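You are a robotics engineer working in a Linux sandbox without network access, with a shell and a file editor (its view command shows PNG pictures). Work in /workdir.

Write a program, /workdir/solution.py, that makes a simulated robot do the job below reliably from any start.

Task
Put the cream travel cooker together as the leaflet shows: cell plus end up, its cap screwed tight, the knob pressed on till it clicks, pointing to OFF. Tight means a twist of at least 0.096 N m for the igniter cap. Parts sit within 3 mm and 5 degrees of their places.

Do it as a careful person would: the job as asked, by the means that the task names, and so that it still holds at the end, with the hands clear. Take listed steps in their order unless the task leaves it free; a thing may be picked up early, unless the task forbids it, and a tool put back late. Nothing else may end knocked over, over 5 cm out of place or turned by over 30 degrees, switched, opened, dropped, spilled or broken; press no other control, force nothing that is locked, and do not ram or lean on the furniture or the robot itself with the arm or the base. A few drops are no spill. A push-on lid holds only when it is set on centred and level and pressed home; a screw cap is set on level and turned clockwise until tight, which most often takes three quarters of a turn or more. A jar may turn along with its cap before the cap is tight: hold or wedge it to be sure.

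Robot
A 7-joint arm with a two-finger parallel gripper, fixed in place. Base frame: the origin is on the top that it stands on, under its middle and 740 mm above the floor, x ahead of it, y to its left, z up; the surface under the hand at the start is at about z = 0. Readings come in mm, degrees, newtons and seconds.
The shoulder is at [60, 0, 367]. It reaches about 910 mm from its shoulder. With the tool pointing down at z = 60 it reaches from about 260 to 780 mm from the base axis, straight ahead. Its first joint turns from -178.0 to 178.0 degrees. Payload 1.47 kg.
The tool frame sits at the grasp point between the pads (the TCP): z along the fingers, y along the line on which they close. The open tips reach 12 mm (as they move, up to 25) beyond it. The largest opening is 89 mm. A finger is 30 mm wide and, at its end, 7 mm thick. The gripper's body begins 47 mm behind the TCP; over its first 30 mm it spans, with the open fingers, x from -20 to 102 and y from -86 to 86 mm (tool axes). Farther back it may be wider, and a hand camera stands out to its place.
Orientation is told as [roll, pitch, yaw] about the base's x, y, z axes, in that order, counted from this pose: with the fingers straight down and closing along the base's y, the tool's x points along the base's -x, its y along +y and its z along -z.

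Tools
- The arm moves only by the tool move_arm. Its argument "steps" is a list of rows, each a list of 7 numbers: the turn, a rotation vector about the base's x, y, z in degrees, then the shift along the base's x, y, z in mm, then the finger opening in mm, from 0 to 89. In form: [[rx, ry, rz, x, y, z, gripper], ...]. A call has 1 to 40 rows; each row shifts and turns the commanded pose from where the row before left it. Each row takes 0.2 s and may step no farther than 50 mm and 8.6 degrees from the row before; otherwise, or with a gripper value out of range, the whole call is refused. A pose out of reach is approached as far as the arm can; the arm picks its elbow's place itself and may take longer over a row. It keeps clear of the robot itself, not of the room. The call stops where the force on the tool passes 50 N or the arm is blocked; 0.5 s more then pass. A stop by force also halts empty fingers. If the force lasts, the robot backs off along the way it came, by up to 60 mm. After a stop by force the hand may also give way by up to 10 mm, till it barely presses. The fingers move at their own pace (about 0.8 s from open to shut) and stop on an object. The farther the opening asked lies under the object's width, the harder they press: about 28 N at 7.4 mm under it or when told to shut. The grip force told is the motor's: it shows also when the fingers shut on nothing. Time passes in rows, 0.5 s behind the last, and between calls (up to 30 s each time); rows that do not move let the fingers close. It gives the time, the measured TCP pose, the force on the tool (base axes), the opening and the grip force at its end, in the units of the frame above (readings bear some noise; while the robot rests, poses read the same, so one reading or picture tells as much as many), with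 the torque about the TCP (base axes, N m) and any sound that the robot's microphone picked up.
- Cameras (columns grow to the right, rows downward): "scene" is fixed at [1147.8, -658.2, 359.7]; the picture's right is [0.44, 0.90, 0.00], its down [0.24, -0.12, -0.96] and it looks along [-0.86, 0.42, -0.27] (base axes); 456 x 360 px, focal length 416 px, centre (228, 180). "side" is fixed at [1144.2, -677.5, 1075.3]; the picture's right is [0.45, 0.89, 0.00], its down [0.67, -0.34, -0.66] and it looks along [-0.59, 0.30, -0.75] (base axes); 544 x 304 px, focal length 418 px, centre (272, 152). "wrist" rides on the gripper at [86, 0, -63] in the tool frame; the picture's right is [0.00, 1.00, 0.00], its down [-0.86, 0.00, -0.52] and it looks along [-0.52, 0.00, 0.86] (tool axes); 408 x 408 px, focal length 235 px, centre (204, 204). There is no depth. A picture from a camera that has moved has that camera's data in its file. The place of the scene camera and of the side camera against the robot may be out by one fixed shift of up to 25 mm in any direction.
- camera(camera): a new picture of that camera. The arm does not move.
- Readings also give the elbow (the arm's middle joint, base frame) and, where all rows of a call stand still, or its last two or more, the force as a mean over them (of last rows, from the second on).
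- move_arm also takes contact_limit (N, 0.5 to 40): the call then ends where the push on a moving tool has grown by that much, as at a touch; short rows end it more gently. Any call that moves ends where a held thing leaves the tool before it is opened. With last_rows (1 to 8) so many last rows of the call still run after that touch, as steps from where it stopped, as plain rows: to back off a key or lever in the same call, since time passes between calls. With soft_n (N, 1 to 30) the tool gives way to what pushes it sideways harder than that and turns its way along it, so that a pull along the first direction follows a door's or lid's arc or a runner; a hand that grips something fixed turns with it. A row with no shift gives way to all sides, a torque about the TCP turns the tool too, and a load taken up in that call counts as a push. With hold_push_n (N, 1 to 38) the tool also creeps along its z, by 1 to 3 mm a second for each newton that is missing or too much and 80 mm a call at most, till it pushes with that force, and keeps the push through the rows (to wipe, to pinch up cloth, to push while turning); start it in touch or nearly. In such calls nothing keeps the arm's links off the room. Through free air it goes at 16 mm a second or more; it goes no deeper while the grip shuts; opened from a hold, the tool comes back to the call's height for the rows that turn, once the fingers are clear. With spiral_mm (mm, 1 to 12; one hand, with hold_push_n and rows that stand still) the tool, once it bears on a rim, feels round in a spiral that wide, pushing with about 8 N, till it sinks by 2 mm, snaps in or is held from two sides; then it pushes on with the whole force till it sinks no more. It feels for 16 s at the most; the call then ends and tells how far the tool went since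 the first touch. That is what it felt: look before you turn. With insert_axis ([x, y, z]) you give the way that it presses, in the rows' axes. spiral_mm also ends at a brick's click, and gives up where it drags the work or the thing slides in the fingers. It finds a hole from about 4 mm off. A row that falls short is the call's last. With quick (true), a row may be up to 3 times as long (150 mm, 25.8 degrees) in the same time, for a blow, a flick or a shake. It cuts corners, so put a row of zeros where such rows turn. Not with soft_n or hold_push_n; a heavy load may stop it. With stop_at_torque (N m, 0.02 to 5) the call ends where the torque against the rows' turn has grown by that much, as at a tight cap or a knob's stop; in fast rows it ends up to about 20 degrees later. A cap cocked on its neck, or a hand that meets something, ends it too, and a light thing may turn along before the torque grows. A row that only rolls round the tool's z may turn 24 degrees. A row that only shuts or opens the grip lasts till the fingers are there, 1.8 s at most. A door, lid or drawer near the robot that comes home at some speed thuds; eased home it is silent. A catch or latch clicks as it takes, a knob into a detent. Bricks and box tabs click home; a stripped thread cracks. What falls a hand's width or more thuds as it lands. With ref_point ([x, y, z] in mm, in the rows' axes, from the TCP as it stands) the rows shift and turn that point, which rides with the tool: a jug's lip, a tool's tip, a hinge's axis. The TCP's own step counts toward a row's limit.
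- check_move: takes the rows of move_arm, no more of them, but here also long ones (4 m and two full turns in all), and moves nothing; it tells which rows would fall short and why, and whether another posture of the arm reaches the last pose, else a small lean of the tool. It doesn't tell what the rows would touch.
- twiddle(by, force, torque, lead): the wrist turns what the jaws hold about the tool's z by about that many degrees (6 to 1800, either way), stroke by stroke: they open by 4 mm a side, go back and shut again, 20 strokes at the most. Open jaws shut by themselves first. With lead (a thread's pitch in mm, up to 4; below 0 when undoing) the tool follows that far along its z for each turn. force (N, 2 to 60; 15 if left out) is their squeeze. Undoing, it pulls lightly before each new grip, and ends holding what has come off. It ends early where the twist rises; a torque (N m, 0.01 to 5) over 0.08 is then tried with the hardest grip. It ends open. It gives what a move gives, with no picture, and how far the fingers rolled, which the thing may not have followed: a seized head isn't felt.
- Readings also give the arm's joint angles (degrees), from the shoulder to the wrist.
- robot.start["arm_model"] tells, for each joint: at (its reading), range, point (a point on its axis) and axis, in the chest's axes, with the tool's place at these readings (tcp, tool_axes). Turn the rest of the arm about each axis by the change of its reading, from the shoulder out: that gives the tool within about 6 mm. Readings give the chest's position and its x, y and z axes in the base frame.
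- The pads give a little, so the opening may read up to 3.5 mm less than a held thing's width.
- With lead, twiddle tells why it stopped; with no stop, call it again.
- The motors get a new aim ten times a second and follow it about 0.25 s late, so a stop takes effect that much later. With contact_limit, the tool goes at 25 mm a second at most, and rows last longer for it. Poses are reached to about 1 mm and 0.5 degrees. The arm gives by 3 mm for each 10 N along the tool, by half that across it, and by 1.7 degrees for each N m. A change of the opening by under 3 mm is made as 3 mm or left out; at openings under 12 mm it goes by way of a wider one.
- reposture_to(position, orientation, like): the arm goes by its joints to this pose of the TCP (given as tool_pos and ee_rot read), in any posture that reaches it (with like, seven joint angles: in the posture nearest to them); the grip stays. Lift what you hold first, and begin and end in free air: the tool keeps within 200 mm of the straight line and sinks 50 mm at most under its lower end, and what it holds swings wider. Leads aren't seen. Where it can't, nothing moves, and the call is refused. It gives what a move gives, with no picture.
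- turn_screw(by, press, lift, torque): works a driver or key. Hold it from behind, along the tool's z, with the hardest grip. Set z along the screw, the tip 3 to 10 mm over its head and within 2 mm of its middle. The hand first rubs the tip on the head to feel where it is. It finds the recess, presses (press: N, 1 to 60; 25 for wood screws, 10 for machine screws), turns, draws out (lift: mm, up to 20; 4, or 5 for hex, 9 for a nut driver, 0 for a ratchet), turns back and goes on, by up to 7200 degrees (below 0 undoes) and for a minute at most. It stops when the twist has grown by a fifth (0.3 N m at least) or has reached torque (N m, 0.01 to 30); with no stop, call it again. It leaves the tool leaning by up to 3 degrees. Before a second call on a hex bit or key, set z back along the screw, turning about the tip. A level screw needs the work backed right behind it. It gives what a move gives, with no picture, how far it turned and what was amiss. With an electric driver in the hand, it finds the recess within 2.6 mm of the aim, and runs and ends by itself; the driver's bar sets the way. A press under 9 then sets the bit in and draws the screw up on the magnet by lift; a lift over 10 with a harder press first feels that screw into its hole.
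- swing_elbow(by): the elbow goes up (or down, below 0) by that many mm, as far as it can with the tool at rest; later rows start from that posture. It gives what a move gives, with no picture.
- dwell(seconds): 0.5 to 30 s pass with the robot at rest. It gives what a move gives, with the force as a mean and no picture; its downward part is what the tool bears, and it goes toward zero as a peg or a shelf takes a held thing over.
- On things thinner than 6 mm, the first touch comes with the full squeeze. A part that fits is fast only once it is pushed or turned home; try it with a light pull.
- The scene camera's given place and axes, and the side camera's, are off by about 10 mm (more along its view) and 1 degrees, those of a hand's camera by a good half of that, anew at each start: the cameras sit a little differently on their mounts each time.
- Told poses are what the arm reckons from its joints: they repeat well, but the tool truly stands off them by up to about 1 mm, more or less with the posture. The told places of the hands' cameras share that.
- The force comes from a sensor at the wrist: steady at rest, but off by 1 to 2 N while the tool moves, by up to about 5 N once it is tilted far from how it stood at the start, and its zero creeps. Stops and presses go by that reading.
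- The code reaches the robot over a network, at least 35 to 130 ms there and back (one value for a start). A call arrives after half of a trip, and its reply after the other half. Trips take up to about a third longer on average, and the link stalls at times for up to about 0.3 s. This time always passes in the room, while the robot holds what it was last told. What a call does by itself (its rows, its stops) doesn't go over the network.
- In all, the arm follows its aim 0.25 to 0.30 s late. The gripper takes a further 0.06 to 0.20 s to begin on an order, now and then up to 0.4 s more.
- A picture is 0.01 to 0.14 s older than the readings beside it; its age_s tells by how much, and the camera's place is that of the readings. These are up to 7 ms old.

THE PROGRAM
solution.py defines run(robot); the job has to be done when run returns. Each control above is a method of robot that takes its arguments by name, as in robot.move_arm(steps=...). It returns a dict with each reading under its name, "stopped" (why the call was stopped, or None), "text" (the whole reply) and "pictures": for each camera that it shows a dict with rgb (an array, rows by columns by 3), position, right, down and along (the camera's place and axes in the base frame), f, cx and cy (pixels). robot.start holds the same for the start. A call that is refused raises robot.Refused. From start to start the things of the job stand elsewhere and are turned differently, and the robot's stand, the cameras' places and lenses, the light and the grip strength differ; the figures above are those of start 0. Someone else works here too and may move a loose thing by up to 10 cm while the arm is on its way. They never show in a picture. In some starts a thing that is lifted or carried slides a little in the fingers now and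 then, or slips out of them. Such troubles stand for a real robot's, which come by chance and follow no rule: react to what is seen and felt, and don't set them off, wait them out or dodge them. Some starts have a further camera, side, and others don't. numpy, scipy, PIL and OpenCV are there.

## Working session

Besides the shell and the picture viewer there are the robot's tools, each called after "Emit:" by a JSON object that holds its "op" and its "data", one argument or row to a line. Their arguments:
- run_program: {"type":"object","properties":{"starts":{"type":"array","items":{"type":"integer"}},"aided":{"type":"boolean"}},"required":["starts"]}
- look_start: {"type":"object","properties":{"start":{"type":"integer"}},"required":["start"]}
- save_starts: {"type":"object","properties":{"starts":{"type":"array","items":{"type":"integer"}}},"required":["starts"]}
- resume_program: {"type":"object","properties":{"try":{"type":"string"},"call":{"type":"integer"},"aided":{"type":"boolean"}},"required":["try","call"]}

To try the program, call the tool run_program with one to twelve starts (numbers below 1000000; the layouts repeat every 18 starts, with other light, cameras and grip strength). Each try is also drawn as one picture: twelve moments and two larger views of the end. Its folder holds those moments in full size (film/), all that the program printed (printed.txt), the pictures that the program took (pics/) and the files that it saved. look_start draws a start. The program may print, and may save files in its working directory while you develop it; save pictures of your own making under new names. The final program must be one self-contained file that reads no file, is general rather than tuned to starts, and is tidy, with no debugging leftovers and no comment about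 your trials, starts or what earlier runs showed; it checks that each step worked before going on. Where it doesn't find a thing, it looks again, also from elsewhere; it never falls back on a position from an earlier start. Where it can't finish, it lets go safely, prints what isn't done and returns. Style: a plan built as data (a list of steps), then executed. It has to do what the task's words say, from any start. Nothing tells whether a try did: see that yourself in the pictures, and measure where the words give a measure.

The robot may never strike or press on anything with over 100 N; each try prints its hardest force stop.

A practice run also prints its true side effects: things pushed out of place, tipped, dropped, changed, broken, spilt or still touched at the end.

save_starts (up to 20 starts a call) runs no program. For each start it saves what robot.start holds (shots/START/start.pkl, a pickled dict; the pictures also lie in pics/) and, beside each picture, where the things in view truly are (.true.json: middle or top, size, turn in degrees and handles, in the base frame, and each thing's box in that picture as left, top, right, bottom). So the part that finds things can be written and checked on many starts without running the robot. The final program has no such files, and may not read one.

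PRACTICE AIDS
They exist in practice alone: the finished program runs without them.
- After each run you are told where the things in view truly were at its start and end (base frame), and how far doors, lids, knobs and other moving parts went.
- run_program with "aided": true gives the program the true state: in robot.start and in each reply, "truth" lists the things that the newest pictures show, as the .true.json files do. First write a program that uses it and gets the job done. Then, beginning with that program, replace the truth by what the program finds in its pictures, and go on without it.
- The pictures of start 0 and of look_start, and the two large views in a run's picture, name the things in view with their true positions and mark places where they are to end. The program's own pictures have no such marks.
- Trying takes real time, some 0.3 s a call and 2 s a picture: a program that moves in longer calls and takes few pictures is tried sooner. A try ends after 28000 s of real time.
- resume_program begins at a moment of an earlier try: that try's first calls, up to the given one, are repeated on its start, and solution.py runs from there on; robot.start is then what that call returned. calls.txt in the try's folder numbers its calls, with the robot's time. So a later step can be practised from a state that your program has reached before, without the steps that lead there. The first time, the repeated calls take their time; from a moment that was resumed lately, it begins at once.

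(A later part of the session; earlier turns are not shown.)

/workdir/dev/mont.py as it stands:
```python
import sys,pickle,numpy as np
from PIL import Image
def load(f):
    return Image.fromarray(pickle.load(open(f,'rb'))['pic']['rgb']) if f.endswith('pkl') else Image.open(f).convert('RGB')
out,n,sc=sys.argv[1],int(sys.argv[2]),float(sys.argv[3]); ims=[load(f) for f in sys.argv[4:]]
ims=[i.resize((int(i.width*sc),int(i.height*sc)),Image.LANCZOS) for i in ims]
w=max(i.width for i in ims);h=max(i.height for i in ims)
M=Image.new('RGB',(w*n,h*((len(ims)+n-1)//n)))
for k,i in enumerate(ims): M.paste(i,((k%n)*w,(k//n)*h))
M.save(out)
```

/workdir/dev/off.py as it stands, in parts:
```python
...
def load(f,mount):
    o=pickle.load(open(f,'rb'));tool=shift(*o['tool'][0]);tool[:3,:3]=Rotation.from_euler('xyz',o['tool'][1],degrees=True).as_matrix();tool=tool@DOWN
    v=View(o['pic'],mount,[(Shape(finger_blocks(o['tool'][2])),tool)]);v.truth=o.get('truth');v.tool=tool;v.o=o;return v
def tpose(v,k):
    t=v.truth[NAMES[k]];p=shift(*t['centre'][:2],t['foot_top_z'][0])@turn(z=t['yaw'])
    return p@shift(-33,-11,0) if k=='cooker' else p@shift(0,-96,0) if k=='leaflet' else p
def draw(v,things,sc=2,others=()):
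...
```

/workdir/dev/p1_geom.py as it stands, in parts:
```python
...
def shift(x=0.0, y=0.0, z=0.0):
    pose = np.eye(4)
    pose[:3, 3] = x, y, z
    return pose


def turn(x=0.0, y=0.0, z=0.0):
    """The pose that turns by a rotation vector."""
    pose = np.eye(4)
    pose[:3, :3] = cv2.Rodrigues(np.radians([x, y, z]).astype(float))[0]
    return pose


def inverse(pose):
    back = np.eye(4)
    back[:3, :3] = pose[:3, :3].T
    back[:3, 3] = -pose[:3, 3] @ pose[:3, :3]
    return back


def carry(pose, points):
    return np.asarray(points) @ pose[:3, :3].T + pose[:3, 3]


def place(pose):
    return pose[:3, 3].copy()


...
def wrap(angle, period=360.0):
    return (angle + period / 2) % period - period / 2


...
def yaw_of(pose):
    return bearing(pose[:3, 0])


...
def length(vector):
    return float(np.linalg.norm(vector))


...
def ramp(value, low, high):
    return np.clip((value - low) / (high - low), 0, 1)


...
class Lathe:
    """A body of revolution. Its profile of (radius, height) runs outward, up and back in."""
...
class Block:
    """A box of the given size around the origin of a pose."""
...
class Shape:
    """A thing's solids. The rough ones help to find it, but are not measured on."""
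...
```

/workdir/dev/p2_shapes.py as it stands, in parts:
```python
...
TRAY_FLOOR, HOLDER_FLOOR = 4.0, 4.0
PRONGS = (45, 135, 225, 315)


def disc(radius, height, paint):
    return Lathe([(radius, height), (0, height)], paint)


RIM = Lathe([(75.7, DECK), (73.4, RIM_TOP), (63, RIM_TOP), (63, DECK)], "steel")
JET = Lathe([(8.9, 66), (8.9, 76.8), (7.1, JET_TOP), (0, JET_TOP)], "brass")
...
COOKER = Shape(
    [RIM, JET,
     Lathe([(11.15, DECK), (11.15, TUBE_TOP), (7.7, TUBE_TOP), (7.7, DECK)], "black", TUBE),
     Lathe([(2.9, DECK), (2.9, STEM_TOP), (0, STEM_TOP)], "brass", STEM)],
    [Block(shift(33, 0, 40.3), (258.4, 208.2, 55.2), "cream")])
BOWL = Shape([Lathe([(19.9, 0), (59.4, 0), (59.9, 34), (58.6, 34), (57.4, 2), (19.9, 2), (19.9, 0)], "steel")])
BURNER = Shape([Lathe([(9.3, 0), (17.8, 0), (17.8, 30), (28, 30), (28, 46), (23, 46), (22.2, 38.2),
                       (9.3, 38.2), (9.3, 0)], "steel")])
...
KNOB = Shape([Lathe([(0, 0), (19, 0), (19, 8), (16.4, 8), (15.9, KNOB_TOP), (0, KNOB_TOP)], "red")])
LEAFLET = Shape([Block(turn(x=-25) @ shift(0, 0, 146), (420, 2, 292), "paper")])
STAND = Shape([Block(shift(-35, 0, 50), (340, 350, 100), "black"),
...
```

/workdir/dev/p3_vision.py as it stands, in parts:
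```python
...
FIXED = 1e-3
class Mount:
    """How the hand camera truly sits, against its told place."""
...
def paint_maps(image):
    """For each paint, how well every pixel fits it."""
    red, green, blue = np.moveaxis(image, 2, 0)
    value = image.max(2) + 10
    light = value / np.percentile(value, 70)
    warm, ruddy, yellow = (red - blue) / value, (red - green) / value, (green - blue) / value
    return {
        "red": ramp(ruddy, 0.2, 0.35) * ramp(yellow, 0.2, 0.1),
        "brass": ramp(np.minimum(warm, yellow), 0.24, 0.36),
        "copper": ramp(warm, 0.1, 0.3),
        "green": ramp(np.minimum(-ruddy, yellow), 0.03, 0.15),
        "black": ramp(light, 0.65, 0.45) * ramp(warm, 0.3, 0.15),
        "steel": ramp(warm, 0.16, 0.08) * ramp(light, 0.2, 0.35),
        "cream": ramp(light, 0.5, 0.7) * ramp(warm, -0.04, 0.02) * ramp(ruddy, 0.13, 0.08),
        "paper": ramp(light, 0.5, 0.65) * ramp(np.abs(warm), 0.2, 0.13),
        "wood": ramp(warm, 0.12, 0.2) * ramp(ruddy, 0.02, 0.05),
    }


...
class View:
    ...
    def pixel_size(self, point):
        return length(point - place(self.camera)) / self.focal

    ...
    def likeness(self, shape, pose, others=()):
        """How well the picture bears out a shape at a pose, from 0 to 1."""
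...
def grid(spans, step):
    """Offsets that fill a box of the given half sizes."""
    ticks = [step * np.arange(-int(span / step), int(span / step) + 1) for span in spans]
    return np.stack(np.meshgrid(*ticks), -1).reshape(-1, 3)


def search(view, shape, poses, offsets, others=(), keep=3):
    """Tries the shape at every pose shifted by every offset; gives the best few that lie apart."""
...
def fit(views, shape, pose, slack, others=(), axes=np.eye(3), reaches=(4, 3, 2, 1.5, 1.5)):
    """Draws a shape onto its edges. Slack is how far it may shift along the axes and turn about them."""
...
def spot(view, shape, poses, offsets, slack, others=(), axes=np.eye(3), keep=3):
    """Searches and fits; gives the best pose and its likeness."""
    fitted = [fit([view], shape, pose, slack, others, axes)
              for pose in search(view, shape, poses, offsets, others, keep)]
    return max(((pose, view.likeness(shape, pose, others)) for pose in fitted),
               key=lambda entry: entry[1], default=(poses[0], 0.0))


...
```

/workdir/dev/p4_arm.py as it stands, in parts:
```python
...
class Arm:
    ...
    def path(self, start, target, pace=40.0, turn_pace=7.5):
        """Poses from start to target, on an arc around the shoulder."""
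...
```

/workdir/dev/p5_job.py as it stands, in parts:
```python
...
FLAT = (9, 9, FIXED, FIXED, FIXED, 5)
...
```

View /tmp/m.png

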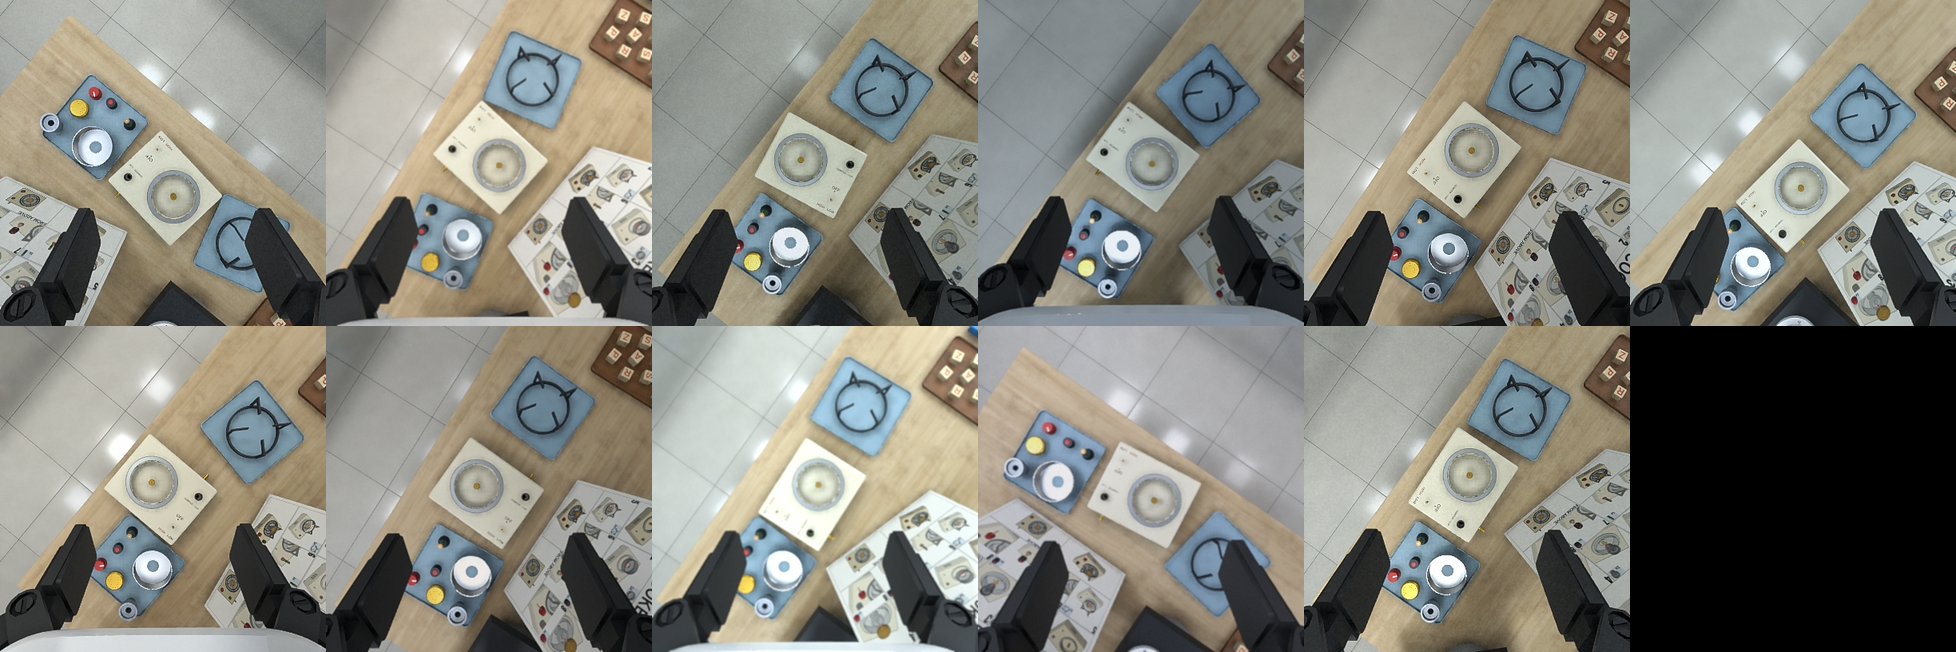

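```bash
cd /workdir && python3 - <<'E'
import re
s=open('dev/p2_shapes.py').read()
s=s.replace('''def disc(radius, height, paint):
    return Lathe([(radius, height), (0, height)], paint)


''','').replace('PRONGS = (45, 135, 225, 315)\n\n\n','PRONGS = (45, 135, 225, 315)\n\n')
s=s.replace('LEAFLET = Shape','''TRAY = Shape([Block(shift(x, y, 5.5), size + (11,), "blue") for x, y, size in (
    (-117.5, 0, (5, 240)), (117.5, 0, (5, 240)), (0, -122.5, (230, 5)), (0, 122.5, (230, 5)))],
    [Block(shift(z=TRAY_FLOOR / 2), (232, 242, TRAY_FLOOR), "blue")])
LEAFLET = Shape''')
open('dev/p2_shapes.py','w').write(s)
s=open('dev/p3_vision.py').read()
s=s.replace('''        "black":''','''        "blue": ramp(-warm, 0.08, 0.18) * ramp(light, 0.2, 0.35),
        "black":''')
open('dev/p3_vision.py','w').write(s)
E
cat > /tmp/t.py <<'E'
exec(open('/workdir/dev/off.py').read())
ims=[]
for d in sorted(glob.glob('/workdir/runs/00[89]_*')):
    if not os.path.exists(d+'/over.pkl'): continue
    m=Mount(); o=pickle.load(open(d+'/mount.p','rb')); m.offset=o if isinstance(o,np.ndarray) else o[0]
    v=load(d+'/over.pkl',m); w=load(d+'/tray.pkl',m)
    ck=tpose(v,'cooker'); 
    t0=time.time()
    b=tpose(w,'bowl')
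    tr,q=spot(w,TRAY,[shift(*place(b)[:2])@turn(z=y) for y in range(0,180,4)],grid((120,120,0),3*w.pixel_size(place(b))),FLAT,[(COOKER,ck)],keep=4)
    T=w.truth['second draining tray']; t1=time.time()
    lf,q2=spot(v,LEAFLET,[shift(*place(ck)[:2])@turn(z=y) for y in range(0,360,5)],grid((600,600,0),10),FLAT,[(COOKER,ck)],keep=4)
    L=tpose(v,'leaflet')
    print(d[-12:],'tray',place(tr)[:2]-T['centre'][:2],round(wrap(yaw_of(tr)-T['yaw'],180),1),round(q,2),round(t1-t0,1),'leaf',place(lf)-place(L),round(wrap(yaw_of(lf)-yaw_of(L)),1),round(q2,2),round(v.likeness(LEAFLET,fit([v],LEAFLET,L,FLAT)),2),round(time.time()-t1,1), place(L), round(yaw_of(L)), place(inverse(L)@ck))
E
python3 /tmp/t.py; nproc
```

```text
s/008_start0 tray [-1.81  0.12] -0.9 0.45 1.8 leaf [-531.84 -540.37   -0.  ] -16.8 0.59 0.84 9.6 [516.22 -83.15   0.  ] 14 [-284.39 -172.06    0.  ]
2Traceback (most recent call last):
  File "/tmp/t.py", line 13, in <module>
    L=tpose(v,'leaflet')
  File "<string>", line 9, in tpose
KeyError: 'cooker leaflet'
```

```bash
cd /workdir && cat > /tmp/t2.py <<'E'
exec(open('/workdir/dev/off.py').read())
import json
for i in range(18):
    T={}
    for f in glob.glob(f'/workdir/shots/{i}/pics/*.true.json')+glob.glob(f'/workdir/shots/{i+18}/pics/*.true.json')[:0]:
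        d=json.load(open(f))
        for t in (d if isinstance(d,list) else d['things']): T[t['name']]=t
    for f in glob.glob(f'/workdir/runs/00[89]_start{i}/*.pkl'):
        for k,t in pickle.load(open(f,'rb'))['truth'].items(): T.setdefault(k,t)
    print(i,*[(k[-7:],[int(x) for x in T[k]['centre'][:2]],int(T[k]['yaw'])) for k in ('cooker leaflet','cream travel cooker','second draining tray','black trivet') if k in T])
print(pickle.load(open('runs/008_start0/mount.p','rb')))
E
python3 /tmp/t2.py; python3 dev/mont.py /tmp/m.png 3 1.5 runs/008_start0/over.pkl runs/008_start0/tray.pkl start0/pics/000_side.png
```

```text
0 ('leaflet', [493, 10], 14) (' cooker', [316, -312], -7) ('ng tray', [602, -326], 1) (' trivet', [8, -337], 27)
1 ('leaflet', [350, -339], 127) (' cooker', [581, -112], 35) ('ng tray', [361, 80], 145) (' trivet', [801, -305], 157)
2 ('leaflet', [46, -485], 90) (' cooker', [380, -388], -170) ('ng tray', [320, -99], 93) (' trivet', [354, -701], 106)
3 ('leaflet', [371, -382], 125) (' cooker', [618, -66], 46) ('ng tray', [349, 87], 142) (' trivet', [795, -305], 136)
4 ('leaflet', [363, -342], 131) (' cooker', [568, -105], 141) ('ng tray', [357, 86], 138) (' trivet', [806, -320], 130)
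5 ('leaflet', [329, -280], 134) (' cooker', [580, -105], 130) ('ng tray', [332, 65], 134) (' trivet', [775, -363], 158)
6 ('leaflet', [28, -394], 86) (' cooker', [311, -275], 88) ('ng tray', [317, 11], 86) (' trivet', [323, -605], 102)
7 ('leaflet', [1, -546], 82) (' cooker', [328, -419], 91) ('ng tray', [324, -137], 94) (' trivet', [298, -728], 118)
8 ('leaflet', [320, -345], 145) (' cooker', [600, -46], -135) ('ng tray', [355, 71], 134) (' trivet', [749, -346], 136)
9 ('leaflet', [17, -385], 88) (' cooker', [328, -422], 176) ('ng tray', [284, -134], 92) (' trivet', [320, -732], 98)
10 ('leaflet', [3, -350], 76) (' cooker', [324, -397], 94) ('ng tray', [320, -114], 91) (' trivet', [301, -699], 108)
11 (' cooker', [310, -395], 91) ('ng tray', [280, -102], 84) (' trivet', [297, -688], 113)
12 ('leaflet', [9, -379], 72) (' cooker', [327, -378], 93) ('ng tray', [326, -96], 88) (' trivet', [375, -697], 107)
13 ('leaflet', [-15, -446], 93) (' cooker', [331, -407], 177) (' trivet', [291, -694], 114)
14 ('leaflet', [434, -48], -1) (' cooker', [318, -372], 7) ('ng tray', [607, -308], 4) (' trivet', [3, -332], 3)
15 (' cooker', [389, -287], -83) ('ng tray', [315, 8], 91) (' trivet', [302, -599], 102)
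16 ('leaflet', [467, -411], 121) (' cooker', [606, -89], 137) ('ng tray', [359, 75], 136) (' trivet', [820, -291], 153)
17 (' cooker', [336, -280], 87) ('ng tray', [323, 4], 85) (' trivet', [365, -585], 121)
(array([[ 1.  , -0.  ,  0.01, -7.27],
       [ 0.  ,  1.  , -0.01, -0.8 ],
       [-0.01,  0.01,  1.  , -1.67],
       [ 0.  ,  0.  ,  0.  ,  1.  ]]), array([[   0.99,    0.13,    0.  ,  280.66],
       [  -0.13,    0.99,    0.  , -317.74],
       [  -0.  ,   -0.  ,    1.  ,    0.01],
       [   0.  ,    0.  ,    0.  ,    1.  ]]))
```

View /tmp/m.png

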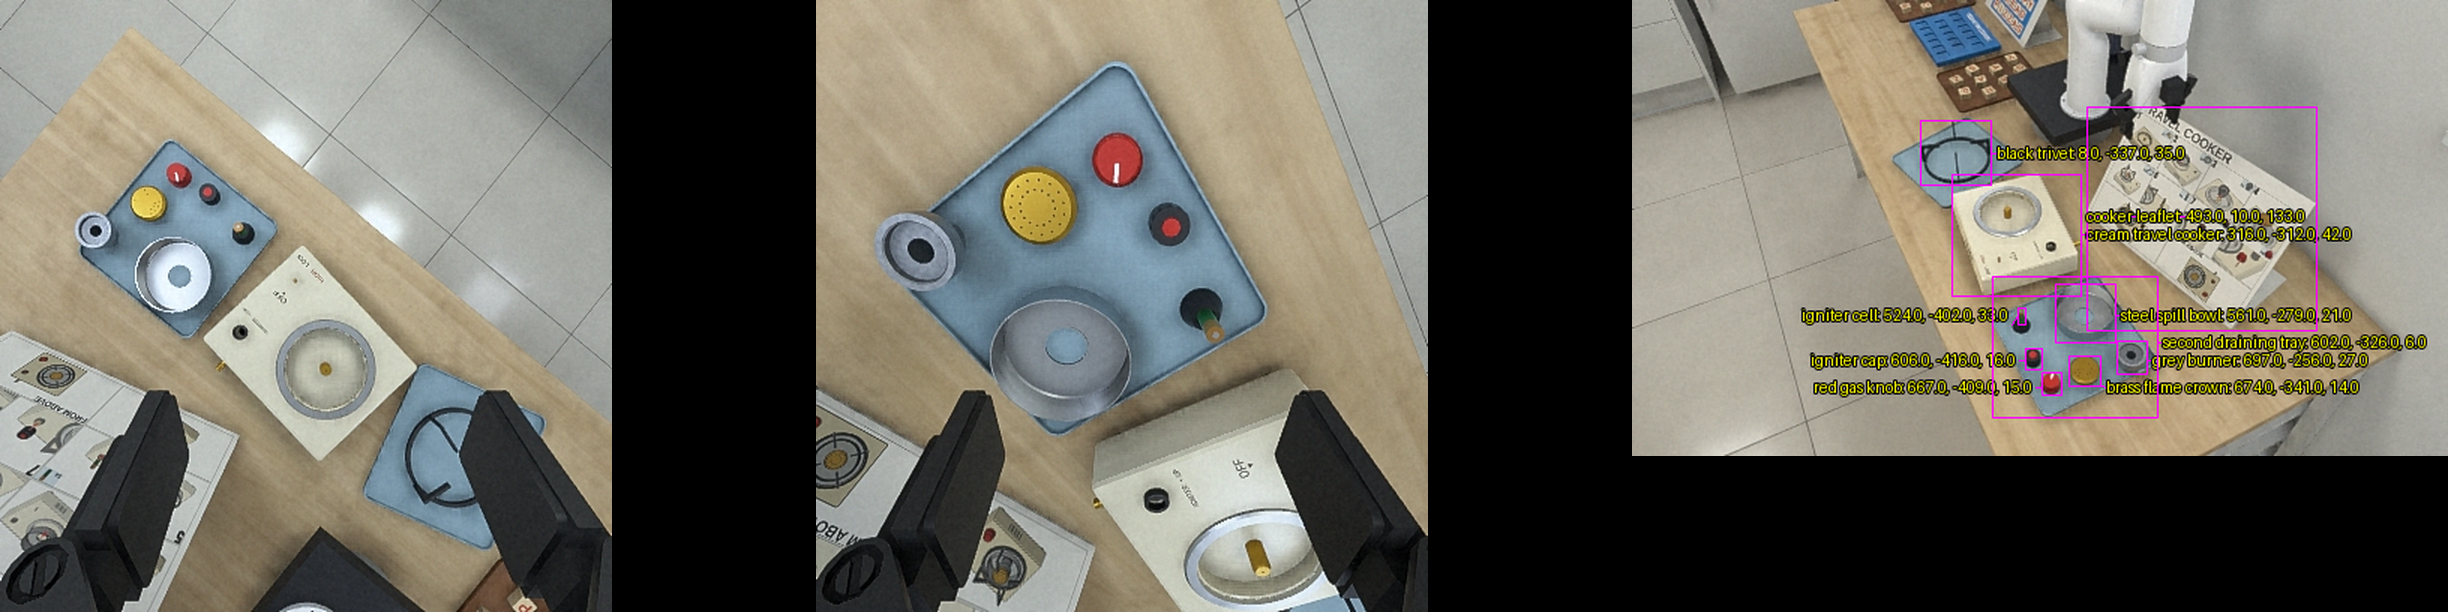

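```bash
cd /workdir && python3 - <<'E'
s=open('dev/p3_vision.py').read()
s=s.replace('''    return {
        "red"''','''    paper = ramp(light, 0.5, 0.65) * ramp(np.abs(warm), 0.2, 0.13)
    marks = ramp(cv2.morphologyEx(light, cv2.MORPH_GRADIENT, np.ones((3, 3))), 0.15, 0.3)
    return {
        "red"''')
s=s.replace('''        "paper": ramp(light, 0.5, 0.65) * ramp(np.abs(warm), 0.2, 0.13),''','''        "print": ramp(cv2.blur(paper, (31, 31)), 0.15, 0.4) * ramp(cv2.blur(marks, (31, 31)), 0.04, 0.15),''')
open('dev/p3_vision.py','w').write(s)
s=open('dev/p2_shapes.py').read()
s=s.replace('(420, 2, 292), "paper"','(420, 2, 292), "print"').replace('"paper"','"cream"')
open('dev/p2_shapes.py','w').write(s)
E
cat > /tmp/t.py <<'E'
exec(open('/workdir/dev/off.py').read())
ims=[]
for d in sorted(glob.glob('/workdir/runs/00[89]_*')):
    if not os.path.exists(d+'/over.pkl'): continue
    m=Mount(); o=pickle.load(open(d+'/mount.p','rb')); m.offset=o[0]
    v=load(d+'/over.pkl',m); w=load(d+'/tray.pkl',m); u=load(d+'/trivet.pkl',m); f=load(d+'/first.pkl',m)
    ck=tpose(v,'cooker'); 
    t0=time.time()
    b=tpose(w,'bowl')
    tr,q=spot(w,TRAY,[shift(*place(b)[:2])@turn(z=y) for y in range(0,180,4)],grid((120,120,0),3*w.pixel_size(place(b))),FLAT,[(COOKER,ck)],keep=4)
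    T=w.truth['second draining tray']; t1=time.time()
    c=search(v,LEAFLET,[shift(*place(ck)[:2])@turn(z=y) for y in range(0,360,6)],grid((500,500,0),12),[(COOKER,ck)],keep=6)
    c=[fit([v],LEAFLET,p,(20,20,FIXED,FIXED,FIXED,5),[(COOKER,ck)],reaches=(8,6,4,3,2)) for p in c]
    qs=[[x.likeness(LEAFLET,p,[(COOKER,ck)]) for x in (v,w,u)] for p in c]
    k=np.argsort([-sum(q) for q in qs]); lf=c[k[0]]
    print(d[-12:],'tray',place(tr)[:2]-T['centre'][:2],round(wrap(yaw_of(tr)-T['yaw'],180),1),round(q,2),round(t1-t0,1),'leaf',carry(lf,(0,96,0)),round(yaw_of(lf)),k[0],np.array(qs[k[0]]),[np.array(qs[j]) for j in k if length(place(c[j])-place(lf))>50][:1],round(time.time()-t1,1))
    ims.append(draw(v,[(LEAFLET,lf),(TRAY,tr)],1))
ims+= [ims[0]*0]*(12-len(ims))
cv2.imwrite('/tmp/m.png',np.vstack([np.hstack(ims[i:i+4]) for i in (0,4,8)]))
E
python3 /tmp/t.py
```

```text
s/008_start0 tray [-1.81  0.12] -0.9 0.45 2.0 leaf [493.75  11.59   0.  ] 14 3 [0.73 0.63 0.27] [array([0.38, 0.08, 0.09])] 4.2
s/008_start1 tray [0.7  0.83] -0.1 0.42 1.7 leaf [ 349.97 -340.47   -0.  ] 127 0 [0.62 0.14 0.01] [array([0.21, 0.02, 0.  ])] 4.3
s/008_start2 tray [4.57 4.89] -4.5 0.37 1.9 leaf [  53.15 -476.49   -0.  ] 89 0 [0.53 0.   0.24] [array([0.39, 0.  , 0.03])] 4.4
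s/008_start3 tray [ 0.57 -1.57] -1.6 0.54 1.9 leaf [ 514.91 -371.2    -0.  ] -72 2 [0.56 0.   0.  ] [array([0.25, 0.  , 0.  ])] 4.3
/009_start12 tray [-1.08 -3.86] 0.2 0.47 1.6 leaf [   6.07 -380.68   -0.  ] 73 0 [0.57 0.29 0.  ] [array([0.31, 0.04, 0.  ])] 4.3
/009_start14 tray [0.07 0.14] -0.4 0.5 1.9 leaf [433.8  -45.08  -0.  ] -1 1 [0.6  0.3  0.15] [array([0.41, 0.04, 0.06])] 4.1
/009_start16 tray [ 3.11 -3.37] 0.4 0.39 1.9 leaf [ 466.55 -413.33    0.  ] 121 1 [0.7  0.   0.58] [array([0.46, 0.  , 0.  ])] 5.2
/009_start33 tray [-0.65 -6.91] 1.4 0.31 1.8 leaf [ 107.07 -455.55   -0.  ] -108 0 [0.53 0.   0.  ] [array([0.39, 0.04, 0.  ])] 4.3
s/009_start5 tray [ 1.56 -3.47] 1.5 0.41 1.8 leaf [ 327.74 -282.11   -0.  ] 134 0 [0.78 0.32 0.45] [array([0.37, 0.  , 0.  ])] 5.5
s/009_start6 tray [ 1.12 -2.41] 1.4 0.54 1.9 leaf [  24.54 -394.84   -0.  ] 85 0 [0.87 0.09 0.32] [array([0.5 , 0.  , 0.03])] 4.3
s/009_start8 tray [ 0.78 -0.24] -1.8 0.37 1.8 leaf [ 326.56 -324.74    0.  ] -6 0 [0.48 0.   0.  ] [array([0.27, 0.02, 0.  ])] 4.1
s/009_start9 tray [-0.31 -4.48] -0.1 0.43 1.8 leaf [  15.34 -385.87   -0.  ] 88 0 [0.74 0.19 0.23] [array([0.4, 0. , 0. ])] 4.3
```

```bash
cd /workdir && cat > /tmp/t.py <<'E'
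exec(open('/workdir/dev/off.py').read())
ims=[]
SL=Shape([Block(shift(z=7.5),(240,250,7),"blue")])
for d in sorted(glob.glob('/workdir/runs/00[89]_*')):
    if not os.path.exists(d+'/over.pkl'): continue
    m=Mount(); o=pickle.load(open(d+'/mount.p','rb')); m.offset=o[0]
    v=load(d+'/over.pkl',m); w=load(d+'/tray.pkl',m); u=load(d+'/trivet.pkl',m); f=load(d+'/first.pkl',m)
    ck=tpose(v,'cooker'); 
    t0=time.time()
    b=tpose(w,'bowl'); oth=[(COOKER,ck),(BOWL,b),(BURNER,tpose(w,'burner'))]
    c=search(w,SL,[shift(*place(b)[:2])@turn(z=y) for y in range(0,180,3)],grid((100,100,0),2*w.pixel_size(place(b))),oth,keep=4)
    c=[fit([w],SL,p,FLAT,oth,reaches=(6,5,4,3,3,2,2)) for p in c]
    qs=[w.likeness(SL,p,oth) for p in c]; tr=c[int(np.argmax(qs))]
    T=w.truth['second draining tray']; t1=time.time()
    print(d[-12:],'tray',place(tr)[:2]-T['centre'][:2],round(wrap(yaw_of(tr)-T['yaw'],180),1),np.array(qs),round(t1-t0,1))
    ims.append(draw(w,[(SL,tr)],1))
ims+= [ims[0]*0]*(12-len(ims))
cv2.imwrite('/tmp/m.png',np.vstack([np.hstack(ims[i:i+4]) for i in (0,4,8)]))
E
python3 /tmp/t.py
```

```text
s/008_start0 tray [-2.05 -2.47] -2.7 [0.43 0.52 0.56 0.42] 2.6
s/008_start1 tray [-0.77 -1.36] -0.1 [0.48 0.41 0.48 0.44] 2.7
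s/008_start2 tray [4.73 5.89] 0.2 [0.42 0.41 0.37 0.39] 2.6
s/008_start3 tray [-1.81  0.19] -0.3 [0.62 0.62 0.58 0.47] 2.8
/009_start12 tray [-1.8  -3.25] -0.5 [0.4  0.42 0.51 0.5 ] 2.7
/009_start14 tray [-0.05  2.71] -0.5 [0.5  0.41 0.4  0.39] 2.8
/009_start16 tray [ 0.7  -1.07] 0.5 [0.55 0.53 0.43 0.44] 2.8
/009_start33 tray [-1.1  -1.08] -0.5 [0.51 0.42 0.44 0.49] 2.5
s/009_start5 tray [-1.09 -2.69] 0.4 [0.54 0.5  0.4  0.43] 2.7
s/009_start6 tray [-1.17 -1.23] -0.1 [0.43 0.57 0.54 0.43] 2.5
s/009_start8 tray [-2.18 -1.  ] -1.2 [0.5  0.5  0.53 0.52] 2.5
s/009_start9 tray [-0.19 -1.24] 0.2 [0.51 0.53 0.49 0.42] 2.6
```

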